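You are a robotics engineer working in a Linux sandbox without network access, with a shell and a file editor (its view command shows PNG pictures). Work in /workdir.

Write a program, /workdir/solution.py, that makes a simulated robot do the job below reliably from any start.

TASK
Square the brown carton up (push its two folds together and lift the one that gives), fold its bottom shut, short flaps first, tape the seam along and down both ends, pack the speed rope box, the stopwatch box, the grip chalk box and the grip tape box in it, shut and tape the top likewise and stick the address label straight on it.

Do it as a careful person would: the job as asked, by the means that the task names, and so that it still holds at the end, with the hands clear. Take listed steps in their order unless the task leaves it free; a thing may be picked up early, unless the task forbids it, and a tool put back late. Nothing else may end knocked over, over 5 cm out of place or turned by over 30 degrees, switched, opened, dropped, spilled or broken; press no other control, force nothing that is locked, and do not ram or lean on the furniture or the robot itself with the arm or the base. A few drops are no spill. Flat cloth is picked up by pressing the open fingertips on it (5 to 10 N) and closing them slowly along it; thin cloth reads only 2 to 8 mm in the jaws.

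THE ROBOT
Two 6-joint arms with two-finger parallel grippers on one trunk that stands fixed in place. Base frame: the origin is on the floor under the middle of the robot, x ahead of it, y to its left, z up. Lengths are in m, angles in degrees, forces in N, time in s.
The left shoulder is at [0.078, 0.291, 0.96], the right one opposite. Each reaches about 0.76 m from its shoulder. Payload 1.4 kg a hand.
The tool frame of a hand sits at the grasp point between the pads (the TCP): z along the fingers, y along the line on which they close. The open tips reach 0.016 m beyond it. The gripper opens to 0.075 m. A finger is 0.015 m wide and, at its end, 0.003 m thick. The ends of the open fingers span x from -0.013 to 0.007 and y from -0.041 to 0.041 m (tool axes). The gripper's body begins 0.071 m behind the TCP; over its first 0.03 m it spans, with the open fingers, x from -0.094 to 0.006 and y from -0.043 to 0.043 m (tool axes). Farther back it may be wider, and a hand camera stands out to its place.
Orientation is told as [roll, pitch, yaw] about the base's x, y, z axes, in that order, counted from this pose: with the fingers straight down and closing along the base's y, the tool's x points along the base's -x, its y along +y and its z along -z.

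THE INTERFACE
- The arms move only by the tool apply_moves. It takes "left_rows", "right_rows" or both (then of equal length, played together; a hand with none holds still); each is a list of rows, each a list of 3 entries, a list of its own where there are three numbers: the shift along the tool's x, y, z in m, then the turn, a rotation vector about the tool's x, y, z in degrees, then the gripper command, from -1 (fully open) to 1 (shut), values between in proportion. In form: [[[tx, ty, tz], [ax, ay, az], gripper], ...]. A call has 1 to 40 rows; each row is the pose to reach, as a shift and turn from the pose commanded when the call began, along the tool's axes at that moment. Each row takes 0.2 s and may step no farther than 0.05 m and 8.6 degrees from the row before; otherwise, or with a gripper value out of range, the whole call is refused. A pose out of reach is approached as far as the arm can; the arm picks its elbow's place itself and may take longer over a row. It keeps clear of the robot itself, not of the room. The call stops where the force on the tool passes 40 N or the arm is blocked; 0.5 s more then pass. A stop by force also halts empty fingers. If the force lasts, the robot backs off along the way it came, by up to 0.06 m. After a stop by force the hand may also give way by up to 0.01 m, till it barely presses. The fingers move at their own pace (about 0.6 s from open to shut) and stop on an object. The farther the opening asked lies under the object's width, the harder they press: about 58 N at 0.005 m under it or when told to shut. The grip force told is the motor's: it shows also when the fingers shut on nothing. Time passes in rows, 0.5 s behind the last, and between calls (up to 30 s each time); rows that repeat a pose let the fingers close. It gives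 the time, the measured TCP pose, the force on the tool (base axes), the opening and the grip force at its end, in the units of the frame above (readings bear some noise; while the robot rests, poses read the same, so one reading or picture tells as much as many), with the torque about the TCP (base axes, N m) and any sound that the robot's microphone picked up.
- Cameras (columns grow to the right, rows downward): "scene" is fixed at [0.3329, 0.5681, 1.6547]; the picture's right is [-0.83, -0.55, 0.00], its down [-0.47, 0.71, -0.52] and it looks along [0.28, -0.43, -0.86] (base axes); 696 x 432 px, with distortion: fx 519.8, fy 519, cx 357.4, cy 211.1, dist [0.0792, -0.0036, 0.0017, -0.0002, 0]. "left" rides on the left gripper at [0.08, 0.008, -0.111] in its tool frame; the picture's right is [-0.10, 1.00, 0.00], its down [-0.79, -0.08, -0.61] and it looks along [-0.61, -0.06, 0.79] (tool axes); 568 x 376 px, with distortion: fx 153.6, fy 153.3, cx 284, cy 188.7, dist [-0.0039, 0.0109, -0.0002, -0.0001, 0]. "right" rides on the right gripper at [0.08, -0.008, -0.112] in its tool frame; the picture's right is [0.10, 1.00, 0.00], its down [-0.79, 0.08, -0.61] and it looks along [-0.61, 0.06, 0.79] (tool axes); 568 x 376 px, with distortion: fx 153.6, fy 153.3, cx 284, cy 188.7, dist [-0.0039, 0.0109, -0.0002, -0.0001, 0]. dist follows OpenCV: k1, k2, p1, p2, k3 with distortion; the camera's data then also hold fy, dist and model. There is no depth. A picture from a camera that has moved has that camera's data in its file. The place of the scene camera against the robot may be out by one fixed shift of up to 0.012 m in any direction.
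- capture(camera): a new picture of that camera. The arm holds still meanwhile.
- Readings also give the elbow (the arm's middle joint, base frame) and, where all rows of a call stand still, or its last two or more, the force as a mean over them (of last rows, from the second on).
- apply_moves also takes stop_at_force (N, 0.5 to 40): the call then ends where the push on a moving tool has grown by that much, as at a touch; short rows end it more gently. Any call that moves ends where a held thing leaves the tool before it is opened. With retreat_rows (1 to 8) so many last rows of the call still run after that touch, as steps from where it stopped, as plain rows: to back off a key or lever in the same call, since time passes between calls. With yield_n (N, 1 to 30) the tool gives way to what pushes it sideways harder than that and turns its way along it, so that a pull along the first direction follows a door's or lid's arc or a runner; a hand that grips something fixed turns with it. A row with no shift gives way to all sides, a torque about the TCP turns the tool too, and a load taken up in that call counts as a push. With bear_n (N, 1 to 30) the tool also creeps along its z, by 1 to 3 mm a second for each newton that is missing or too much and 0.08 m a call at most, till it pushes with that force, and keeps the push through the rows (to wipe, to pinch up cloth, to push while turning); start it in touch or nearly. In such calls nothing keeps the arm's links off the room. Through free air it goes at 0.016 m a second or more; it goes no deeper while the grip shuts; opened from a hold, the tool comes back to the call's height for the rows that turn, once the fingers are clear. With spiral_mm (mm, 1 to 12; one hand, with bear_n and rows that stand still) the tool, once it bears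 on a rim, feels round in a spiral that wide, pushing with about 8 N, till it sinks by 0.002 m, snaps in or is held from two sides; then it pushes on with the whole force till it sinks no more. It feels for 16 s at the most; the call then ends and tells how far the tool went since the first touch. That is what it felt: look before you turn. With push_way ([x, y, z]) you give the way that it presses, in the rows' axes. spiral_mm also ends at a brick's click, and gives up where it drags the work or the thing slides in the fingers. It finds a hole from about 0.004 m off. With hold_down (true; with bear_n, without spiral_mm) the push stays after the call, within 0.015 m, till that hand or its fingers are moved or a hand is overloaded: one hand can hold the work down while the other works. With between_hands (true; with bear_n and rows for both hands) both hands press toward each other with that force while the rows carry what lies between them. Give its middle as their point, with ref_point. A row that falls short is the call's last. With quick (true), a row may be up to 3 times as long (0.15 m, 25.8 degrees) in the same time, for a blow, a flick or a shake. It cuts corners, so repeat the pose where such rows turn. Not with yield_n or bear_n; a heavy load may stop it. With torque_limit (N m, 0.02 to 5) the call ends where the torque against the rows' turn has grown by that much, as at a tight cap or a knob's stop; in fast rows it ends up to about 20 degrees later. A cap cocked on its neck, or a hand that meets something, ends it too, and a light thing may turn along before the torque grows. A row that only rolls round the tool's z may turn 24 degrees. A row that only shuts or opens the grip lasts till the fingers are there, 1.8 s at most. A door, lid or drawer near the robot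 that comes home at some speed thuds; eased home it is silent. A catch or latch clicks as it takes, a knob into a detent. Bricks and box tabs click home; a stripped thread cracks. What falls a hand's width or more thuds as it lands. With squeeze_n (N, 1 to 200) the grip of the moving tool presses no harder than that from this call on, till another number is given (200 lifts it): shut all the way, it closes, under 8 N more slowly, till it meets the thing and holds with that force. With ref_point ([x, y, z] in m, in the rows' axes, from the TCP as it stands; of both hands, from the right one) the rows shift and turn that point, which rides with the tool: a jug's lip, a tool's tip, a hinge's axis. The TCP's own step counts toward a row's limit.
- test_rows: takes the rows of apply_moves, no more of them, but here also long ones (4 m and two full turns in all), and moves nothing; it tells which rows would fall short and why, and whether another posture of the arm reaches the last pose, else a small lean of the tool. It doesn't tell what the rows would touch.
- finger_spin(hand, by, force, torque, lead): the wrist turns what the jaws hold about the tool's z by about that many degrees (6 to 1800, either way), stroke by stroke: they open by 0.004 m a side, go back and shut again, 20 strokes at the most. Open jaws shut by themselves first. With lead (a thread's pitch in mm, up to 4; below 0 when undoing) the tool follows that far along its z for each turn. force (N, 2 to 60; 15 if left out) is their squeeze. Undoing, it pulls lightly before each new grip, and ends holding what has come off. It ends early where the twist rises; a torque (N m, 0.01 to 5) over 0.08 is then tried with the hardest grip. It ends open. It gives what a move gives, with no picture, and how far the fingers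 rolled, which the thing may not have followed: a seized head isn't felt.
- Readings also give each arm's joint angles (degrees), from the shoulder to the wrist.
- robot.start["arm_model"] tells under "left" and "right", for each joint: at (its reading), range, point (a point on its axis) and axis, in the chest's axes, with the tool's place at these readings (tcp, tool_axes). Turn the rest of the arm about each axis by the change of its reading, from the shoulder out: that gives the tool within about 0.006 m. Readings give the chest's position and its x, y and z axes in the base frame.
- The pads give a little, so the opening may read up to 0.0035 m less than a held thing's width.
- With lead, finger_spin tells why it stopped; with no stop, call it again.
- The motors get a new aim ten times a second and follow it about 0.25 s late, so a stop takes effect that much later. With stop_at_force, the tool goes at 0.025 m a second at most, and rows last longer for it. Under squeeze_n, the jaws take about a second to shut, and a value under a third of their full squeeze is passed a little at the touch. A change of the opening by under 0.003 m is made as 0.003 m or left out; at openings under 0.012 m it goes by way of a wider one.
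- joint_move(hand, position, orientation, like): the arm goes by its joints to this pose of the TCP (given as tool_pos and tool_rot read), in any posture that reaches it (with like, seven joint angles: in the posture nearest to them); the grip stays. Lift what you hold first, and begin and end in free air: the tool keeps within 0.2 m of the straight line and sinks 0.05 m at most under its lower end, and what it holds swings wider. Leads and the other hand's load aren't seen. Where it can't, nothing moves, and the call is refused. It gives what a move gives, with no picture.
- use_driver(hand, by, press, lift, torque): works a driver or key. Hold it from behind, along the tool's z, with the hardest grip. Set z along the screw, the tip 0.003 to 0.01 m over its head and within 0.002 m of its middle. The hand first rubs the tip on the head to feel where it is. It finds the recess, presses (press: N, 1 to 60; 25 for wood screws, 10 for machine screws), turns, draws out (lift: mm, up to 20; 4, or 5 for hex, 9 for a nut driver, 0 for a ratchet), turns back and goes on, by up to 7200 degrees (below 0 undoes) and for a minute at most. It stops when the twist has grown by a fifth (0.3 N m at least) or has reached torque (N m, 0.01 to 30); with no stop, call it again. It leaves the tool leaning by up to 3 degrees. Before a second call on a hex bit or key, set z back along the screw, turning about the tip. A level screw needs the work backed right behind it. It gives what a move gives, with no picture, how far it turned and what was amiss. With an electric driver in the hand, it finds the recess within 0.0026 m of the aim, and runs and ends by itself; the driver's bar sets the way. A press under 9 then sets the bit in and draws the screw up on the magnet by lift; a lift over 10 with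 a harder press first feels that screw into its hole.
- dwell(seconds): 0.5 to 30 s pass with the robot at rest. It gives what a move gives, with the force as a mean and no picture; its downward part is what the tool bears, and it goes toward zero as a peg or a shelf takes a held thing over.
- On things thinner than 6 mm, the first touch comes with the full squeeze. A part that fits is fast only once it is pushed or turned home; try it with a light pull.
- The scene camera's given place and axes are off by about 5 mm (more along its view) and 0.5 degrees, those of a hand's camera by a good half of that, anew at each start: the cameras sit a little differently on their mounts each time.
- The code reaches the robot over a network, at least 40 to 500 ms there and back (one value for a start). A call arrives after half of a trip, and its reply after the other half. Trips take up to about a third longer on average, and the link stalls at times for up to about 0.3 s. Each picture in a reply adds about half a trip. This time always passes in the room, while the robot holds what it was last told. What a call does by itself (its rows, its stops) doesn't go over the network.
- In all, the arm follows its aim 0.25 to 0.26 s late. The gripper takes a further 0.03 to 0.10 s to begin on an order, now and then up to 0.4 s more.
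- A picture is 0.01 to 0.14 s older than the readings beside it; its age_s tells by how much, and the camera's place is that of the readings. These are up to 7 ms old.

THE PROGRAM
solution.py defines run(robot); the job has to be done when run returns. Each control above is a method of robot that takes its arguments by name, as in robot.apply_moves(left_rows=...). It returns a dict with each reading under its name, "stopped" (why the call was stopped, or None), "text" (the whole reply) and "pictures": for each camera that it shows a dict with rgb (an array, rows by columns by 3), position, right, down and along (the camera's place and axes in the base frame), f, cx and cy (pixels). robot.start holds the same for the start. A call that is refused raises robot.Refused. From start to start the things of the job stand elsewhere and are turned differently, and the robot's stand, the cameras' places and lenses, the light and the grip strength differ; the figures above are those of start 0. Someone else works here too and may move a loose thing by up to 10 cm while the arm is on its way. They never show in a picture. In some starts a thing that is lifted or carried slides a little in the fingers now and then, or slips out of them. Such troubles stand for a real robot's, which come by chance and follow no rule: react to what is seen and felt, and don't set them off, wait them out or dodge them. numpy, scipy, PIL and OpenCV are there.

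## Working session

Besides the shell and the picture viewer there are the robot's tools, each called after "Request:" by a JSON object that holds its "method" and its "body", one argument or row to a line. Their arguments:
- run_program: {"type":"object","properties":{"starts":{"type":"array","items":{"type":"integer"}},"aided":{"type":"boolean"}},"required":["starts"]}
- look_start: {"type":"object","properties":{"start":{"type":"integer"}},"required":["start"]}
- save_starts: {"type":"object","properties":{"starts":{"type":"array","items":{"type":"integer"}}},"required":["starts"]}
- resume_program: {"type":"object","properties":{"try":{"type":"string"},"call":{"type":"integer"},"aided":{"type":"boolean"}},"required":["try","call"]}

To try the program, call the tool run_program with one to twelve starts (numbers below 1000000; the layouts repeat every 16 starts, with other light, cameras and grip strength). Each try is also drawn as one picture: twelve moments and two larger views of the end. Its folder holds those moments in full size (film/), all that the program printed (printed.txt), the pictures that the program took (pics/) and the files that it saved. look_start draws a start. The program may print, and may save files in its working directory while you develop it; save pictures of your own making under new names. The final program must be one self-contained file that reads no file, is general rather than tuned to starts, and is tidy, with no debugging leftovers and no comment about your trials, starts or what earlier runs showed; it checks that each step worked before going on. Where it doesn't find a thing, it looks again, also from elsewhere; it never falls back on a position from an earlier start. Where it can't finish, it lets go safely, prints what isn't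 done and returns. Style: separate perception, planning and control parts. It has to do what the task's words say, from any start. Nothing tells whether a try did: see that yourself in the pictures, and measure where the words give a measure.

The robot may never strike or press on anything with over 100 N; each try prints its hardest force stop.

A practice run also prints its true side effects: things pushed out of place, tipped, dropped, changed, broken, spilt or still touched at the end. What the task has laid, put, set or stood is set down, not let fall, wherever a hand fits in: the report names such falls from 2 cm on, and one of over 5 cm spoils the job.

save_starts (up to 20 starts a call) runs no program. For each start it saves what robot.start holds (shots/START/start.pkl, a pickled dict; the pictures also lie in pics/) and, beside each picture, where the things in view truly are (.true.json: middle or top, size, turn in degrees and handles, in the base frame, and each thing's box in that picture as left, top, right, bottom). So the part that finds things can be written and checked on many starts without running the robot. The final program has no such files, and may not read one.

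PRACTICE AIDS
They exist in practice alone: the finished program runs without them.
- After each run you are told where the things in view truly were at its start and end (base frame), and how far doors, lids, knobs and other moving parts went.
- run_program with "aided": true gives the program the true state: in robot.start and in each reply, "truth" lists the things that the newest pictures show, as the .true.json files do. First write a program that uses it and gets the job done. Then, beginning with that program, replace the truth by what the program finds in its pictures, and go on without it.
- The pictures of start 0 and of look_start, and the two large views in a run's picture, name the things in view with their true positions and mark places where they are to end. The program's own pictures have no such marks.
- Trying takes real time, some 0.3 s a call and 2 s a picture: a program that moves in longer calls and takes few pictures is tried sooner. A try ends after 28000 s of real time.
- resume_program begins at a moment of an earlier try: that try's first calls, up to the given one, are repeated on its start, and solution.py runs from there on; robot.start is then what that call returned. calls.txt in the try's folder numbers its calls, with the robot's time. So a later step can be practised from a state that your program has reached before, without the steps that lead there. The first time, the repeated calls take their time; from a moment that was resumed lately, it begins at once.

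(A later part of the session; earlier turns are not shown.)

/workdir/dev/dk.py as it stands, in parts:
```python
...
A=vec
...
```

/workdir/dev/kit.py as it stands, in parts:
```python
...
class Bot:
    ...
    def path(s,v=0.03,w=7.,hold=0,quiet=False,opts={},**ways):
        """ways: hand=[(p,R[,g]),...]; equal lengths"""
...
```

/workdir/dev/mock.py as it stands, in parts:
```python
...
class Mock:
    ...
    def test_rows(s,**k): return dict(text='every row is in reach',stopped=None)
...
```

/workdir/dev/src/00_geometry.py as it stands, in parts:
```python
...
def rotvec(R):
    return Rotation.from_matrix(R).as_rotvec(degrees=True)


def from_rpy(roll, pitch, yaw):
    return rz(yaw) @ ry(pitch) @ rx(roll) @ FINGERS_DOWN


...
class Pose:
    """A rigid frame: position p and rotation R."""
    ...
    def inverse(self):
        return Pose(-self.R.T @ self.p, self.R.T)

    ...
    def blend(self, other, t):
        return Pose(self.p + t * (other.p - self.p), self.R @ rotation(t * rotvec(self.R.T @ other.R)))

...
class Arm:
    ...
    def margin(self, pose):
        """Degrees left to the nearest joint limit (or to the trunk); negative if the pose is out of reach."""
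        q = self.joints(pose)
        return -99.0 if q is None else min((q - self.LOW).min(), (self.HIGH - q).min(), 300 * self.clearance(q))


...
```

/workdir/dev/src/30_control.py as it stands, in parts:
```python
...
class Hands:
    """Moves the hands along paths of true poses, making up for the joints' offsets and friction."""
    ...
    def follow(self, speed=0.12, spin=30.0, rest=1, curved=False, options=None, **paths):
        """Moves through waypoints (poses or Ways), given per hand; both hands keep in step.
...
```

```bash
cd /workdir; cat > solution.py <<'E'
import sys; sys.path.insert(0,'/workdir/dev')
from dk import *
def run(robot):
    H=Hands(robot); rng=np.random.default_rng(0); S={'left':-1,'right':1}
    H.follow(curved=True,left=[Pose(A(0.42,0.2,0.98),from_rpy(-20,-25,0))],right=[Pose(A(0.42,-0.28,0.98),from_rpy(20,-25,0))])
    out=[]
    while len(out)<900:
        c=A(rng.uniform(0.38,0.52),rng.uniform(-0.15,0.05),rng.uniform(0.85,0.97)); ps={}
        for h in HANDS:
            R=ry(rng.uniform(-50,5))@rx(S[h]*rng.uniform(-10,55))@FINGERS_DOWN@rz(rng.uniform(-115,115))
            P=Pose(c+A(rng.uniform(-0.07,0.07),S[h]*0.03,rng.uniform(-0.04,0.04)),R); Q=P+A(0,-S[h]*0.15,0)
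            if min(H.arms[h].margin(P),H.arms[h].margin(Q))<3: break
            ps[h]=[Q.blend(P,t) for t in np.linspace(0,1,26)]
        if len(ps)<2: continue
        g=float(rng.choice([-1,1]))
        rows={h+'_rows':[[(H.sent[h].inverse()@p).p.tolist(),rotvec((H.sent[h].inverse()@p).R).tolist(),-1] for p in ps[h]] for h in HANDS}
        t=robot.test_rows(**rows); out.append((ps,t['text']))
        if len(out)<4: print(t['text'][:300])
    pickle.dump(out,open('probe.pkl','wb'))
E
```

```text
(no output)
```

Request:
{"method": "run_program", "body": {
  "starts": [9],
  "aided": true
}}

```text
start 9: the program ran to its end; ended at 203 s after 901 calls; force stops 0; side effects: none; picture: runs/044_start9/film.png
truly, at the start (base frame, m): brown carton middle [0.385, 0.005, 0.724], turned -90.0 degrees; speed rope box middle [0.447, 0.346, 0.738], turned 101.0 degrees; brown carton inside top [0.343, 0.005, 0.8], turned -90.0 degrees; stopwatch box middle [0.315, 0.2, 0.734], turned 3.0 degrees; grip chalk box middle [0.476, 0.181, 0.738], turned 15.0 degrees; grip tape box middle [0.598, 0.126, 0.737], turned -85.0 degrees; address label middle [0.586, -0.26, 0.795], turned -90.0 degrees; red tape gun middle [0.414, -0.426, 0.749], turned 10.0 degrees; brown carton left bottom flap middle [0.303, 0.03, 0.73], turned to 0.0 degrees (shut 90.0, open 0.0); brown carton left wall middle [0.385, 0.03, 0.73], turned to 2.0 degrees (shut 90.0, open 0.0); brown carton front bottom flap middle [0.299, 0.005, 0.724], turned to 0.0 degrees (shut 90.0, open 0.0); brown carton left top flap middle [0.467, 0.03, 0.73], turned to 0.0 degrees (shut 90.0, open 0.0); brown carton front top flap middle [0.471, 0.005, 0.724], turned to 0.0 degrees (shut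 90.0, open 0.0); brown carton right bottom flap middle [0.303, -0.17, 0.726], turned to -0.0 degrees (shut 90.0, open 0.0); game ball middle [0.305, -0.715, 0.733], turned 90.0 degrees; brown carton right wall middle [0.385, -0.17, 0.726], turned to 2.0 degrees (shut 90.0, open 0.0)
truly, at the end (base frame, m): brown carton middle [0.385, 0.005, 0.724], turned -90.0 degrees; speed rope box middle [0.447, 0.346, 0.738], turned 101.0 degrees; brown carton inside top [0.343, 0.005, 0.8], turned -90.0 degrees; stopwatch box middle [0.315, 0.2, 0.734], turned 3.0 degrees; grip chalk box middle [0.476, 0.181, 0.738], turned 15.0 degrees; grip tape box middle [0.598, 0.126, 0.737], turned -85.0 degrees; address label middle [0.586, -0.26, 0.795], turned -90.0 degrees; red tape gun middle [0.414, -0.426, 0.749], turned 10.0 degrees; brown carton right wall middle [0.385, -0.17, 0.726], turned to 2.0 degrees (shut 90.0, open 0.0); brown carton right top flap middle [0.468, -0.17, 0.726], turned to -0.0 degrees (shut 90.0, open 0.0); brown carton back wall middle [0.385, -0.145, 0.733], turned to 178.0 degrees (shut 90.0, open 0.0); brown carton back top flap middle [0.471, -0.145, 0.733], turned to 0.0 degrees (shut 90.0, open 0.0); brown carton back bottom flap middle [0.299, -0.145, 0.733], turned to 0.0 degrees (shut 90.0, open 0.0); label feeder middle [0.626, -0.26, 0.757], turned -90.0 degrees; brown carton left wall middle [0.385, 0.03, 0.73], turned to 2.0 degrees (shut 90.0, open 0.0); brown carton left top flap middle [0.467, 0.03, 0.73], turned to 0.0 degrees (shut 90.0, open 0.0)
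truly, parts that move: brown carton left bottom flap turns from 90 (shut) to 0 (open) degrees: 0 at the start, 0 to 0 on the way, 0 at the end; brown carton left wall turns from 90 (shut) to 0 (open) degrees: 2 at the start, 2 to 2 on the way, 2 at the end; brown carton front bottom flap turns from 90 (shut) to 0 (open) degrees: 0 at the start, 0 to 0 on the way, 0 at the end; brown carton left top flap turns from 90 (shut) to 0 (open) degrees: 0 at the start, 0 to 0 on the way, 0 at the end; brown carton front top flap turns from 90 (shut) to 0 (open) degrees: 0 at the start, 0 to 0 on the way, 0 at the end; brown carton right bottom flap turns from 90 (shut) to 0 (open) degrees: -0 at the start, -0 to -0 on the way, -0 at the end; brown carton right wall turns from 90 (shut) to 0 (open) degrees: 2 at the start, 2 to 2 on the way, 2 at the end; brown carton back wall turns from 90 (shut) to 0 (open) degrees: 178 at the start, 178 to 178 on the way, 178 at the end
every row is in reach
left hand would fall short: row 19 (row 19: the arm would meet the other arm; short by 0.004 m and 0.0 degrees; another posture of the arm reaches the last pose)
every row is in reach
```

```bash
cd /workdir && ls dev dev/src runs | head -150
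```

```text
dev:
__pycache__
an1.py
an10.py
an11.py
an12.py
an13.py
an2.py
an3.py
an4.py
an5.py
an6.py
an7.py
an8.py
an9.py
cal
dk.py
e1.py
kin0.py
kit.py
mock.py
p.sh
src
t.py

dev/src:
00_geometry.py
10_calibration.py
30_control.py
60_job.py

runs:
002_start4
003_start4
004_start4
005_start9
006_start4
006_start9
007_start9
008_start9
009_start9
010_start9
011_start9
012_start9
013_start9
014_start9
015_start9
016_start9
017_start9
018_start9
019_start9
020_start9
021_start9
022_start9
023_start9
024_start9
025_start9
026_start9
027_start9
028_start9
029_start9
030_start9
031_start9
032_start9
033_start9
034_start9
035_start9
036_start9
037_start9
038_start9
039_start9
040_start9
041_start9
042_start9
043_start9
044_start9
```

```bash
cd /workdir && cat dev/src/00_geometry.py dev/src/30_control.py
```

```text
import cv2
import numpy as np
from scipy.optimize import least_squares
from scipy.spatial.transform import Rotation

# =====================================================================================
# Geometry: rotations, the arms' kinematics, cameras
# =====================================================================================

HANDS = ("left", "right")
X, Y, Z = np.eye(3)
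FINGERS_DOWN = np.diag([-1.0, 1.0, -1.0])


class Failed(Exception):
    """A step that could not be done or confirmed."""


def vec(*values):
    return np.array(values, float)


def unit(v):
    return np.asarray(v, float) / np.linalg.norm(v)


def wrap(angle, period=360.0):
    return (angle + period / 2) % period - period / 2


def cosd(angle):
    return np.cos(np.radians(angle))


def sind(angle):
    return np.sin(np.radians(angle))


def atand(y, x):
    return np.degrees(np.arctan2(y, x))


def rx(a):
    c, s = cosd(a), sind(a)
    return np.array([[1, 0, 0], [0, c, -s], [0, s, c]])


def ry(a):
    c, s = cosd(a), sind(a)
    return np.array([[c, 0, s], [0, 1, 0], [-s, 0, c]])


def rz(a):
    c, s = cosd(a), sind(a)
    return np.array([[c, -s, 0], [s, c, 0], [0, 0, 1]])


def rotation(rotvec):
    return cv2.Rodrigues(np.radians(np.asarray(rotvec, float)))[0]


def rotvec(R):
    return Rotation.from_matrix(R).as_rotvec(degrees=True)


def from_rpy(roll, pitch, yaw):
    return rz(yaw) @ ry(pitch) @ rx(roll) @ FINGERS_DOWN


def to_rpy(R):
    return Rotation.from_matrix(R @ FINGERS_DOWN).as_euler("xyz", degrees=True)


def axes(z, x):
    """The rotation with this z axis whose x axis lies nearest to x."""
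    z = unit(z)
    x = unit(np.asarray(x, float) - z * np.dot(x, z))
    return np.column_stack([x, np.cross(z, x), z])


class Pose:
    """A rigid frame: position p and rotation R."""

    def __init__(self, p, R=np.eye(3)):
        self.p, self.R = np.array(p, float), np.array(R, float)

    def __matmul__(self, other):
        return Pose(self.p + self.R @ other.p, self.R @ other.R)

    def __add__(self, shift):
        return Pose(self.p + shift, self.R)

    def __sub__(self, shift):
        return Pose(self.p - shift, self.R)

    def inverse(self):
        return Pose(-self.R.T @ self.p, self.R.T)

    def at(self, *point):
        """Local points (one as three numbers, or an array of them) in the outer frame."""
        return self.p + np.asarray(point[0] if len(point) == 1 else point, float) @ self.R.T

    def local(self, points):
        return (np.asarray(points, float) - self.p) @ self.R

    def blend(self, other, t):
        return Pose(self.p + t * (other.p - self.p), self.R @ rotation(t * rotvec(self.R.T @ other.R)))

    def gap(self, other):
        """Distance and angle to another pose."""
        return np.linalg.norm(other.p - self.p), np.linalg.norm(rotvec(self.R.T @ other.R))

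    @property
    def yaw(self):
        return atand(self.R[1, 0], self.R[0, 0])


class Arm:
    """Kinematics of one arm, with its calibration. Joint vectors are readings, in degrees."""

    LOW = vec(-148, -88, 17, -88, 2, -118)
    HIGH = vec(173, 118, 175, 88, 178, 118)
    UPPER, FORE, WRIST = 0.264, vec(-0.06, 0, 0.245), 0.074
    TOOL = vec(0.044, 0, 0.1663)
    TRUNK = vec(0.103, 0.267, 0.83)

    def __init__(self, name):
        self.name = name
        self.side = 1 if name == "right" else -1
        self.base = vec(0.06, -0.3 * self.side, 0.96)
        self.offsets = np.zeros(6)
        self.mount = None

    def chain(self, q):
        """Shoulder, elbow and the two wrist points, and the tool's pose, at these joint angles."""
        s = self.side
        R = rz(s * q[0])
        shoulder = self.base + 0.02 * R[:, 0]
        R = R @ ry(q[1])
        elbow = shoulder + self.UPPER * R[:, 2]
        R = R @ ry(q[2])
        wrist = elbow + R @ self.FORE
        R = R @ ry(q[3])
        cuff = wrist + self.WRIST * R[:, 2]
        R = R @ rx(s * (q[4] - 90)) @ rz(s * q[5])
        return [shoulder, elbow, wrist, cuff], Pose(cuff + R @ self.TOOL, R)

    def solve(self, pose):
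        """Joint angles of the elbow-up posture at this pose, or None if it is too far."""
        s = self.side
        w = pose.p - pose.R @ self.TOOL - self.base
        turn = atand(w[1], w[0])
        M = rz(-turn) @ pose.R
        swing = np.degrees(np.arcsin(np.clip(-M[1, 2], -1, 1)))
        pitch = atand(M[0, 2], M[2, 2])
        N = (ry(pitch) @ rx(swing)).T @ M
        r = np.hypot(w[0], w[1]) - 0.02 - self.WRIST * sind(pitch)
        z = w[2] - self.WRIST * cosd(pitch)
        fore = np.linalg.norm(self.FORE)
        c = (r * r + z * z - self.UPPER ** 2 - fore ** 2) / (2 * self.UPPER * fore)
        if abs(c) > 1:
            return None
        bend = np.degrees(np.arccos(c))
        lift = atand(r, z) - atand(fore * sind(bend), self.UPPER + fore * cosd(bend))
        elbow = bend - atand(self.FORE[0], self.FORE[2])
        return vec(s * turn, lift, elbow, wrap(pitch - lift - elbow), 90 + s * swing, s * atand(N[1, 0], N[0, 0]))

    def jacobian(self, q):
        """Motion of the tool (linear, angular) for a radian of each joint."""
        (shoulder, elbow, wrist, cuff), tool = self.chain(q + self.offsets)
        pitch = rz(self.side * (q[0] + self.offsets[0]))[:, 1]
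        swing = np.cross(pitch, unit(cuff - wrist))
        joints = [(self.base, self.side * Z), (shoulder, pitch), (elbow, pitch), (wrist, pitch),
                  (cuff, self.side * swing), (cuff, self.side * tool.R[:, 2])]
        return np.array([np.r_[np.cross(axis, tool.p - point), axis] for point, axis in joints]).T

    def nominal(self, q):
        return self.chain(q)[1]

    def tool(self, q):
        """Where the tool truly is at these readings."""
        return self.nominal(q + self.offsets)

    def joints(self, pose):
        """The readings at which the tool truly is at this pose, or None."""
        q = self.solve(pose)
        return None if q is None else q - self.offsets

    def clearance(self, q):
        """About how far the wrist and the hand stay from the trunk."""
        (_, _, wrist, cuff), tool = self.chain(q + self.offsets)
        points = np.array([wrist, cuff, *tool.at([(0.08, 0, -0.125), (-0.06, 0.03, -0.09), (-0.06, -0.03, -0.09)])])
        points[:, 1] = abs(points[:, 1])
        return (np.linalg.norm(np.maximum(points - self.TRUNK, 0), axis=1) - (0.105, 0.096, 0.08, 0.11, 0.11)).min()

    def margin(self, pose):
        """Degrees left to the nearest joint limit (or to the trunk); negative if the pose is out of reach."""
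        q = self.joints(pose)
        return -99.0 if q is None else min((q - self.LOW).min(), (self.HIGH - q).min(), 300 * self.clearance(q))


class View:
    """A picture with its camera."""

    def __init__(self, picture, name, joints=None):
        self.name, self.joints = name, joints
        self.rgb = np.ascontiguousarray(picture["rgb"], np.uint8)
        u, _, v = np.linalg.svd(np.column_stack([picture["right"], picture["down"], picture["along"]]))
        self.pose = Pose(picture["position"], u @ v)
        self.K = np.array([[picture["f"], 0, picture["cx"]], [0, picture.get("fy", picture["f"]), picture["cy"]], [0, 0, 1]])
        self.dist = np.array(picture.get("dist", [0] * 5), float)

    def project(self, points):
        """Pixels of these points; those far off the camera's axis come out far off the picture."""
        c = self.pose.local(points)
        ahead = c[..., 2] > 0.35 * np.linalg.norm(c, axis=-1)
        x, y = np.moveaxis(c[..., :2] / np.where(ahead, c[..., 2], 1.0)[..., None], -1, 0)
        k1, k2, p1, p2, k3 = self.dist
        r = x * x + y * y
        gain = 1 + r * (k1 + r * (k2 + r * k3))
        u = x * gain + 2 * p1 * x * y + p2 * (r + 2 * x * x)
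        v = y * gain + p1 * (r + 2 * y * y) + 2 * p2 * x * y
        pixels = np.stack([u * self.K[0, 0] + self.K[0, 2], v * self.K[1, 1] + self.K[1, 2]], -1)
        return np.where(ahead[..., None], pixels, -1e4)

    def bearings(self, pixels):
        """Unit rays of these pixels in the camera's own frame."""
        points = np.asarray(pixels, float).reshape(-1, 1, 2)
        n = cv2.undistortPointsIter(points, self.K, self.dist, None, None, (3, 40, 1e-7)).reshape(-1, 2)
        rays = np.column_stack([n, np.ones(len(n))])
        return rays / np.linalg.norm(rays, axis=1, keepdims=True)

    def on_level(self, pixels, z):
        rays = self.bearings(pixels) @ self.pose.R.T
        return self.pose.p + rays * ((z - self.pose.p[2]) / rays[:, 2])[:, None]


# =====================================================================================
# Control: motion of the two hands
# =====================================================================================

OPEN, SHUT, MAX_OPENING = -1.0, 1.0, 0.075
TIP = vec(0, 0, 0.016)
FREE = np.zeros(3)


def grip_for(opening):
    return float(np.clip(1 - 2 * opening / MAX_OPENING, OPEN, SHUT))


class Way:
    """A waypoint: the tool's pose, the grip, and the force it is to exert at a point given in its own frame.

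    What is left out stays as it was."""

    def __init__(self, pose=None, grip=None, push=None, at=TIP):
        self.pose, self.grip, self.push, self.at = pose, grip, push, at


class Hands:
    """Moves the hands along paths of true poses, making up for the joints' offsets and friction."""

    FRICTION = vec(0.43, 1.05, 1.0, 1.0, 0.9, 0.9)
    STIFFNESS = np.radians(vec(80, 80, 80, 10, 10, 10))

    def __init__(self, robot):
        self.robot = robot
        self.reading = robot.start
        self.arms = {name: Arm(name) for name in HANDS}
        self.sent = {name: self.read_pose(name) for name in HANDS}
        self.aim = {name: self.joints(name) for name in HANDS}
        self.lead = {name: np.zeros(6) for name in HANDS}
        self.grip = {name: OPEN for name in HANDS}
        self.push = {name: np.zeros(6) for name in HANDS}
        self.load = {name: None for name in HANDS}
        for name, arm in self.arms.items():
            arm.mount = self.sent[name].inverse() @ View(robot.start["pictures"][name], name).pose

    # ---- readings

    def call(self, control, **arguments):
        reply = getattr(self.robot, control)(**arguments)
        if "left_tool_pos" in reply:
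            self.reading = reply
        return reply

    def read_pose(self, hand):
        return Pose(self.reading[hand + "_tool_pos"], from_rpy(*self.reading[hand + "_tool_rot"]))

    def joints(self, hand):
        return np.delete(np.array(self.reading[hand + "_joint angles"], float), 2)

    def pose(self, hand):
        """Where the tool truly is."""
        return self.arms[hand].tool(self.joints(hand))

    def target(self, hand):
        """Where the tool was last told to be."""
        return self.arms[hand].tool(self.aim[hand])

    def opening(self, hand):
        return self.reading[hand + "_width"]

    def look(self, camera):
        view = View(self.call("capture", camera=camera)["pictures"][camera], camera)
        view.hidden = np.zeros(view.rgb.shape[:2], bool)
        if camera in HANDS:
            view.joints = self.joints(camera)
            view.pose = self.pose(camera) @ self.arms[camera].mount
            view.hidden = gripper_mask(view, self.arms[camera], self.opening(camera))
        return view

    # ---- motion

    def strain(self, hand, q, wrench):
        """How far the joints must be told beyond q to exert this wrench and to bear what the hand carries."""
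        arm = self.arms[hand]
        if self.load[hand]:
            weight, centre = self.load[hand]
            wrench = wrench + weight * np.r_[Z, np.cross(arm.tool(q).R @ centre, Z)]
        return arm.jacobian(q).T @ wrench / self.STIFFNESS

    def play(self, tracks, rest=1, **options):
        """Plays tracks of (joints, grip, wrench), one entry a row, for one hand or both together."""
        rows = {}
        for hand, track in tracks.items():
            arm, lead = self.arms[hand], self.lead[hand]
            last = self.aim[hand] + self.strain(hand, self.aim[hand], self.push[hand])
            rows[hand] = []
            for q, grip, wrench in track + track[-1:] * rest:
                strained = q + self.strain(hand, q, wrench)
                lead = np.clip(lead + 4 * (strained - last), -self.FRICTION, self.FRICTION)
                rows[hand].append((arm.nominal(np.clip(strained + lead, arm.LOW + 0.3, arm.HIGH - 0.3)), grip))
                last = strained
            self.aim[hand], self.lead[hand], self.push[hand] = q, lead, wrench
        steps, last = [], {hand: self.sent[hand] for hand in tracks}
        for row in zip(*rows.values()):
            gaps = np.array([last[hand].gap(pose) for hand, (pose, _) in zip(tracks, row)])
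            parts = int((gaps / (0.048, 8.3)).max()) + 1
            steps += [{hand: (last[hand].blend(pose, k / parts), grip) for hand, (pose, grip) in zip(tracks, row)}
                      for k in range(1, parts + 1)]
            last = {hand: pose for hand, (pose, _) in zip(tracks, row)}
        for begin in range(0, len(steps), 40):
            arguments = {}
            for hand in tracks:
                back = self.sent[hand].inverse()
                moves = [(back @ step[hand][0], step[hand][1]) for step in steps[begin:begin + 40]]
                arguments[hand + "_rows"] = [[move.p.tolist(), rotvec(move.R).tolist(), float(grip)] for move, grip in moves]
                self.sent[hand], self.grip[hand] = steps[begin:begin + 40][-1][hand]
            reply = self.call("apply_moves", **arguments, **options)
            if reply["stopped"] or "out of reach" in reply["text"]:
                for hand in tracks:
                    self.resync(hand)
                return False
        return True

    def resync(self, hand):
        """Makes the commanded pose known again after a call that ended early."""
        q, pose = self.joints(hand), self.read_pose(hand)
        try:
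            self.call("joint_move", hand=hand, position=pose.p.tolist(), orientation=to_rpy(pose.R).tolist(),
                      like=np.insert(q, 2, 0).tolist())
        except self.robot.Refused:
            pass
        self.sent[hand], self.aim[hand], self.lead[hand], self.push[hand] = pose, q, np.zeros(6), np.zeros(6)

    def follow(self, speed=0.12, spin=30.0, rest=1, curved=False, options=None, **paths):
        """Moves through waypoints (poses or Ways), given per hand; both hands keep in step.

        Legs are straight, or with `curved` straight in joint space."""
        tracks = {hand: [] for hand in paths}
        state = {hand: (self.target(hand), self.aim[hand], self.grip[hand], self.push[hand]) for hand in paths}
        for ways in zip(*paths.values()):
            goal, count = {}, 1
            for hand, way in zip(paths, ways):
                way = way if isinstance(way, Way) else Way(way)
                before, q_before, grip, wrench_before = state[hand]
                pose = way.pose or before
                q = self.reach(hand, pose) if way.pose else q_before
                wrench = wrench_before if way.push is None else np.r_[way.push, np.cross(pose.R @ way.at, way.push)]
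                goal[hand] = (pose, q, grip if way.grip is None else way.grip, wrench)
                distance, angle = before.gap(pose)
                seconds = max(distance / speed, angle / spin, abs(q - q_before).max() / (1.5 * spin),
                              np.linalg.norm((wrench - wrench_before)[:3]) / 12)
                count = max(count, int(np.ceil(seconds / 0.2 - 1e-3)))
            for hand in paths:
                (a, qa, _, wa), (b, qb, grip, wb) = state[hand], goal[hand]
                tracks[hand] += [(qa + t * (qb - qa) if curved or a is b else self.reach(hand, a.blend(b, t)),
                                  grip, wa + t * (wb - wa)) for t in np.arange(1, count + 1) / count]
            state = goal
        return self.play(tracks, rest, **(options or {}))

    def reach(self, hand, pose):
        arm = self.arms[hand]
        if arm.margin(pose) < -2:
            raise Failed(f"the {hand} hand cannot reach {np.round(pose.p, 3).tolist()}")
        return arm.joints(pose)

    def move(self, hand, *waypoints, **settings):
        return self.follow(**{hand: waypoints}, **settings)

    def shift(self, hand, by, **settings):
        return self.move(hand, self.target(hand) + by, **settings)

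    def set_grip(self, hand, grip, squeeze=None):
        return self.move(hand, Way(grip=grip), rest=5, options={"squeeze_n": squeeze} if squeeze else None)

    def exerted(self, hand):
        """The force that the tool exerts, from how far the joints are held back."""
        arm, q = self.arms[hand], self.joints(hand)
        torque = self.STIFFNESS * (arm.solve(self.sent[hand]) - q - self.lead[hand] - self.strain(hand, q, np.zeros(6)))
        J = arm.jacobian(q)
        at_tip = J[:3] + np.cross(J[3:].T, arm.tool(q).R @ TIP).T
        weight = 1 / (self.STIFFNESS * self.FRICTION)
        return np.linalg.lstsq(at_tip.T * weight[:, None], torque * weight, rcond=None)[0]
```

```bash
cd /workdir && cat dev/dk.py dev/mock.py dev/an13.py dev/src/60_job.py dev/t.py
```

```text
"""development kit: the solution's parts plus tracing, checkpoints and truth"""
import glob,pickle,os,sys,json,time,types
if 'sol' not in sys.modules:
    sol=types.ModuleType('sol'); sys.modules['sol']=sol
    for f in sorted(glob.glob('/workdir/dev/src/*.py')): exec(compile(open(f).read(),f,'exec'),sol.__dict__)
import sol
from sol import *
np.set_printoptions(precision=4,suppress=True,linewidth=200)
A=vec
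TR={}; N=[0]
def note(o):
    for t in o.get('truth',[]): TR[t['name'].replace('brown carton','C')]=dict(t,n=N[0])
_call=Hands.call
def call(s,control,**k):
    o=_call(s,control,**k); N[0]+=1; note(o)
    extra=[l for l in o['text'].split('\n') if not l.startswith(('left_','right_','chest','clock','taken','stops so far')) and 'joints allow' not in l]
    if extra or o.get('stopped'): print('   !!',N[0],control,o.get('stopped'),extra)
    r,s.robot=s.robot,None; rd=s.reading; s.reading={k:v for k,v in rd.items() if k not in('pictures','truth')}
    with open('states.pkl','ab') as f: pickle.dump((N[0],pickle.dumps((s,TR,KEEP))),f)
    s.robot,s.reading=r,rd
    return o
KEEP={}
def resume(robot,run,n):
    f=open(sorted(glob.glob(f'/workdir/runs/{run}_*'))[-1]+'/states.pkl','rb')
    while True:
        k,b=pickle.load(f)
        if k==n: break
    H,tr,keep=pickle.loads(b); H.robot=robot; N[0]=n; TR.update(tr); KEEP.update(keep)
    if type(robot).__name__=='Mock': robot.begin(H)
    elif robot:
        assert max(H.read_pose(h).gap(Pose(robot.start[h+'_tool_pos'],from_rpy(*robot.start[h+'_tool_rot'])))[0] for h in HANDS)<0.004, 'wrong call'
        H.reading=robot.start
    return H
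Hands.call=call
def show(H,*hs,tag=''):
    for h in hs or HANDS:
        p,t=H.pose(h),H.target(h)
        print(f"#{N[0]} t={H.reading['clock']} {tag} {h[0]} {np.round(p.p,3)} err {np.round((p.p-t.p)*1e3,1)} dq {np.round(H.joints(h)-H.aim[h],1)} F {np.round(H.exerted(h),1)} ft {np.round(H.reading[h+'_ft_force'])} w {H.opening(h)}")
def carton(tag=''):
    c=TR.get('C',{})
    print(f'   [{tag}]',c.get('centre'),c.get('size'),c.get('yaw'),c.get('tilt'),'' if c.get('n')==N[0] else '(old)',' '.join(f"{''.join(w[0] for w in k.split()[1:])}={t['now']:.{1 if k.endswith('wall') else 0}f}{'' if t['n']==N[0] else '?'}" for k,t in sorted(TR.items()) if 'now' in t))
def save(name,H,**extra):
    r=H.robot; H.robot=None
    pickle.dump((H,N[0],TR,extra),open(name+'.pkl','wb')); H.robot=r
    print('CHECKPOINT',name,'call',N[0])
def load(robot,run,name):
    H,n,tr,extra=pickle.load(open(sorted(glob.glob(f'/workdir/runs/{run}_*'))[-1]+f'/{name}.pkl','rb'))
    H.robot=robot; N[0]=n; TR.update(tr)
    if robot:
        assert max(H.read_pose(h).gap(Pose(robot.start[h+'_tool_pos'],from_rpy(*robot.start[h+'_tool_rot'])))[0] for h in HANDS)<0.004, f'checkpoint is at call {n}'
        H.reading=robot.start
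    return H,extra
def fresh(robot,start):
    H=Hands(robot); note(robot.start)
    for h,(o,m) in pickle.load(open(f'/workdir/dev/cal/{start}.pkl','rb')).items(): H.arms[h].offsets=o; H.arms[h].mount=m
    return H
def ortho(view,x0,x1,y0,y1,z,res=0.001):
    Yy,Xx=np.meshgrid(np.arange(y1,y0,-res),np.arange(x1,x0,-res))
    uv=view.project(np.stack([Xx,Yy,np.full_like(Xx,z)],-1)).astype(np.float32)
    return cv2.remap(view.rgb,uv[...,0],uv[...,1],cv2.INTER_CUBIC)
def tile(ims,out,cols=2,scale=1):
    ims=[cv2.resize(np.ascontiguousarray(i[...,::-1]),None,fx=scale,fy=scale,interpolation=cv2.INTER_CUBIC if scale>=1 else cv2.INTER_AREA) for i in ims]
    H=max(i.shape[0] for i in ims); W=max(i.shape[1] for i in ims); rows=-(-len(ims)//cols)
    o=np.zeros((rows*H,cols*W,3),np.uint8)
    for k,i in enumerate(ims): o[k//cols*H:k//cols*H+i.shape[0],k%cols*W:k%cols*W+i.shape[1]]=i
    cv2.imwrite(out,o)

def tip(p,R): return Pose(np.asarray(p)-0.016*R[:,2],R)
def short():
    c=TR['C']; return f"{c['centre']} y{c['yaw']} t{c['tilt']} wall={max((t['n'],t['now'] if 'back' not in k else 180-t['now']) for k,t in TR.items() if k.endswith('wall'))[1]:.1f}"
def gun(H,tag=''):
    g=TR['red tape gun']; print('  gun',tag,g['centre'],g['yaw'],g['tilt'],g.get('handles'),'' if g['n']==N[0] else 'old')
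def eye(H,h,point,direction,dist,spin=None):
    """tool pose whose camera looks along direction at point"""
    arm=H.arms[h]; d=unit(direction); best=None
    for a in np.arange(0,360,10):
      for off in (0,-15,-30):
        C=Pose(np.asarray(point)-d*dist,axes(d,A(0.3,0.5,0.8))@rz(a)@rx(off))
        P=C@arm.mount.inverse(); m=min(arm.margin(P),25)+off*0.1
        if spin is not None: m+=10*P.R[:,2]@spin
        if P.at(TIP)[2]<0.74: continue
        if best is None or m>best[0]: best=(m,P)
    return best[1]
def others():
    for k,t in TR.items():
        if not any(w in k for w in ('C','box','gun','label','ball','rod','clip')) or 'tape' in k and 'box' not in k and 'gun' not in k: print('   ',k,{a:b for a,b in t.items() if a not in('name','box')})
ROLLER=A(0.141,-0.05,0)
def gunpose(W,x,z,a,y=0):
    R=W.R@np.column_stack([(-cosd(a),0,-sind(a)),(-sind(a),0,cosd(a)),(0,1,0)])
    return Pose(W.at(x,y,z)-R@ROLLER,R)
def crop(v,point,r,gamma=0.8):
    c=v.project(np.asarray(point)); im=cv2.getRectSubPix(v.rgb,(2*r,2*r),(float(c[0]),float(c[1])))
    im=(255*(im/255.)**gamma).astype(np.uint8)
    return im[::-1,::-1] if v.name in HANDS else im
def hull(opening=0.075):
    o=opening/2
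    f=[(x,s*(o+y),0.016) for s in(-1,1) for x in(-0.0075,0.0075) for y in (0,0.003)]+[(x,s*(o+y),-0.071) for s in(-1,1) for x in(-0.07,0.002) for y in (0,0.027)]
    b=[(x,y,z) for x in(-0.094,0.006) for y in(-0.057,0.057) for z in(-0.071,-0.1)]
    c=[(x,y,z) for x in(0.06,0.105) for y in(-0.025,0.025) for z in(-0.095,-0.14)]
    return np.array(f+b+c)
def lowest(P,opening=0.075): return P.at(hull(opening))[:,2].min()
def state(tag=''):
    c=TR['C']; f=lambda w:' '.join(f"{k.split()[1][0]}{t['now']:.0f}{'' if t['n']==N[0] else '?'}" for k,t in sorted(TR.items()) if 'now' in t and w in k)
    print(f"#{N[0]} {tag} C{c['centre']} y{c['yaw']:.0f} t{c['tilt']}{'' if c['n']==N[0] else '?'} wall {short().split('=')[1]} bot[{f('bottom')}] top[{f('top')}]")
def body():
    """centre of the standing carton from the truth: x toward the right wall, z up; and the wall angle"""
    c=TR['C']; a=float(short().split('=')[1]); yaw=c['yaw']; up=TR['C inside top']['centre'][2] if 'C inside top' in TR else 0
    B=Pose(c['centre'],rz(yaw)); return Pose(B.at(0.076*cosd(a),0.076*sind(a),0),B.R),a
def force(H,*hs): print('      F',[np.round(H.exerted(h),1).tolist() for h in hs or HANDS],'err',[np.round((H.pose(h).p-H.target(h).p)*1e3).tolist() for h in hs or HANDS])
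"""dry run of solution.py on a kinematic stand-in: catches crashes and unreachable poses"""
import sys,os,runpy,io,contextlib,traceback; sys.path.insert(0,'/workdir/dev')
from dk import *
class Mock:
    MOCK=True
    class Refused(Exception): pass
    def __init__(s):
        s.start=pickle.load(open('/workdir/shots/9/start.pkl','rb')); s.pics=s.start['pictures']; s.r=dict(s.start); s.arms={h:Arm(h) for h in HANDS}
        s.sent={h:Pose(s.r[h+'_tool_pos'],from_rpy(*s.r[h+'_tool_rot'])) for h in HANDS}; s.low=99
    def begin(s,H): s.r=dict(H.reading); s.sent=dict(H.sent); s.start=s.r
    def reply(s): return dict(s.r,stopped=None,text='')
    def put(s,h,P):
        s.sent[h]=P; q=s.arms[h].solve(P); s.r[h+'_tool_pos']=P.p.tolist(); s.r[h+'_tool_rot']=to_rpy(P.R).tolist()
        if q is not None: s.r[h+'_joint angles']=np.insert(q,2,0).tolist()
    def apply_moves(s,**k):
        for h in HANDS:
            if h+'_rows' in k:
                t,r,g=k[h+'_rows'][-1]; s.put(h,s.sent[h]@Pose(t,rotation(r))); s.r[h+'_width']=(1-g)*0.0375; n=len(k[h+'_rows'])
        s.r['clock']=round(s.r['clock']+0.2*n+0.7,1); return s.reply()
    def joint_move(s,hand,position,orientation,like=None): s.put(hand,Pose(position,from_rpy(*orientation))); return s.reply()
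    def dwell(s,seconds): return s.reply()
    def test_rows(s,**k): return dict(text='every row is in reach',stopped=None)
    def capture(s,camera): return dict(pictures={camera:s.pics[camera]},stopped=None,text='')
os.makedirs('/tmp/mock',exist_ok=True); os.chdir('/tmp/mock')
if os.path.exists('states.pkl'): os.remove('states.pkl')
out=io.StringIO(); m=Mock()
try:
    with contextlib.redirect_stdout(out): runpy.run_path('/workdir/solution.py')['run'](m)
    print('mock ok, calls',N[0],'clock',m.r['clock'])
except BaseException: print(out.getvalue()[-300:]); print(traceback.format_exc()[-900:])
if '-v' in sys.argv: print(out.getvalue())
import sys; sys.path.insert(0,'/workdir/dev')
from dk import *
import itertools
arms={h:Arm(h) for h in HANDS}
def tool(T,bend,w0,lam,cam,depth=0.055):
    F=T@Pose((w0,-0.048,0.073),rx(-bend))
    return F@Pose((0,-depth,0),axes((-sind(lam),cosd(lam),0),(cam,0,0)))
def onedge(e,yaw,phi):
    R=rz(yaw)@rx(-phi); return Pose(e-R@A(0,0.123,-0.075),R)
if __name__=='__main__':
 for x0,y0,yaw in ((0.385,0,-90),(0.366,0,-72),(0.40,-0.02,-109),(0.52,-0.12,-96),(0.435,-0.14,-70)):
  for endyaw,xe in ((-90,0.46),(-60,0.46),(-90,0.5)):
    res=[]
    for h,w0,lam,cam in itertools.product(HANDS,(-0.05,0,0.05),(-40,-20,0,20,40),(1,-1)):
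        T0=Pose((x0,y0,0.797),rz(yaw)); e=A(xe,-0.07,0.722)-0.075*rz(endyaw)[:,1]
        ps=[tool(T0,45,w0,lam,cam,0.09)+A(0,0,-0.04),tool(T0,45,w0,lam,cam),tool(onedge(e,endyaw,35),15,w0,lam,cam),tool(onedge(e,endyaw,55),0,w0,lam,cam),tool(onedge(e,endyaw,80),0,w0,lam,cam),tool(onedge(e,endyaw,80),0,w0,lam,cam,0.1)]
        m=[arms[h].margin(p) for p in ps]; res.append((round(min(m)),h,w0,lam,cam,np.round(m).astype(int).tolist()))
    print(x0,y0,yaw,endyaw,xe,sorted(res)[::-1][:2])


# =====================================================================================
# The job
# =====================================================================================

# Joint angles of the right arm for the survey; the left arm mirrors them by taking the same.
SURVEY = [(5, 10, 85, 80, 90, 0), (-20, 35, 75, 60, 55, 10), (-15, 15, 115, 25, 110, -35), (0, -10, 130, 55, 65, -45),
          (15, 45, 55, 80, 80, -85), (28, 20, 100, 75, 100, -10), (20, 35, 90, 35, 85, 45), (5, 45, 65, 75, 120, 80),
          (-25, 10, 115, 65, 125, -10), (-5, 55, 40, 85, 85, -15), (15, -15, 120, 75, 90, 10)]


def survey(hands):
    """Looks at the table from many postures and calibrates the arms on these pictures."""
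    views = []
    for posture in SURVEY:
        hands.follow(speed=0.2, spin=40, rest=4, curved=True,
                     **{hand: [hands.arms[hand].tool(vec(*posture))] for hand in HANDS})
        views += [hands.look(hand) for hand in HANDS]
    agreeing = calibrate_arms(hands.arms, views)
    print("agree", agreeing)
    return views
#!/usr/bin/env python3
"""tile pictures of the newest (or given) run: t.py [-r run] [-s scale] [-c cols] [-x l,t,r,b] filter..."""
import sys,glob,argparse; sys.path.insert(0,'/workdir/dev')
from kit import *
a=argparse.ArgumentParser(); a.add_argument('-r'); a.add_argument('-s',type=float,default=1); a.add_argument('-c',type=int,default=2); a.add_argument('-x'); a.add_argument('-n',type=int,default=1); a.add_argument('-N',type=int,default=9999); a.add_argument('-o',default='a'); a.add_argument('f',nargs='*'); a=a.parse_args()
run=sorted(glob.glob('/workdir/runs/'+(a.r+'_*' if a.r else '*')))[-1]
fs=[f for f in sorted(glob.glob(run+'/pics/*.png')) if (not a.f or any(x in os.path.basename(f) for x in a.f)) and a.n<=int(os.path.basename(f).split('_')[0])<=a.N]
print(run,len(fs)); tile(fs,f'/workdir/v/{a.o}.png',a.c,a.s,list(map(int,a.x.split(','))) if a.x else None,flip=True)
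```

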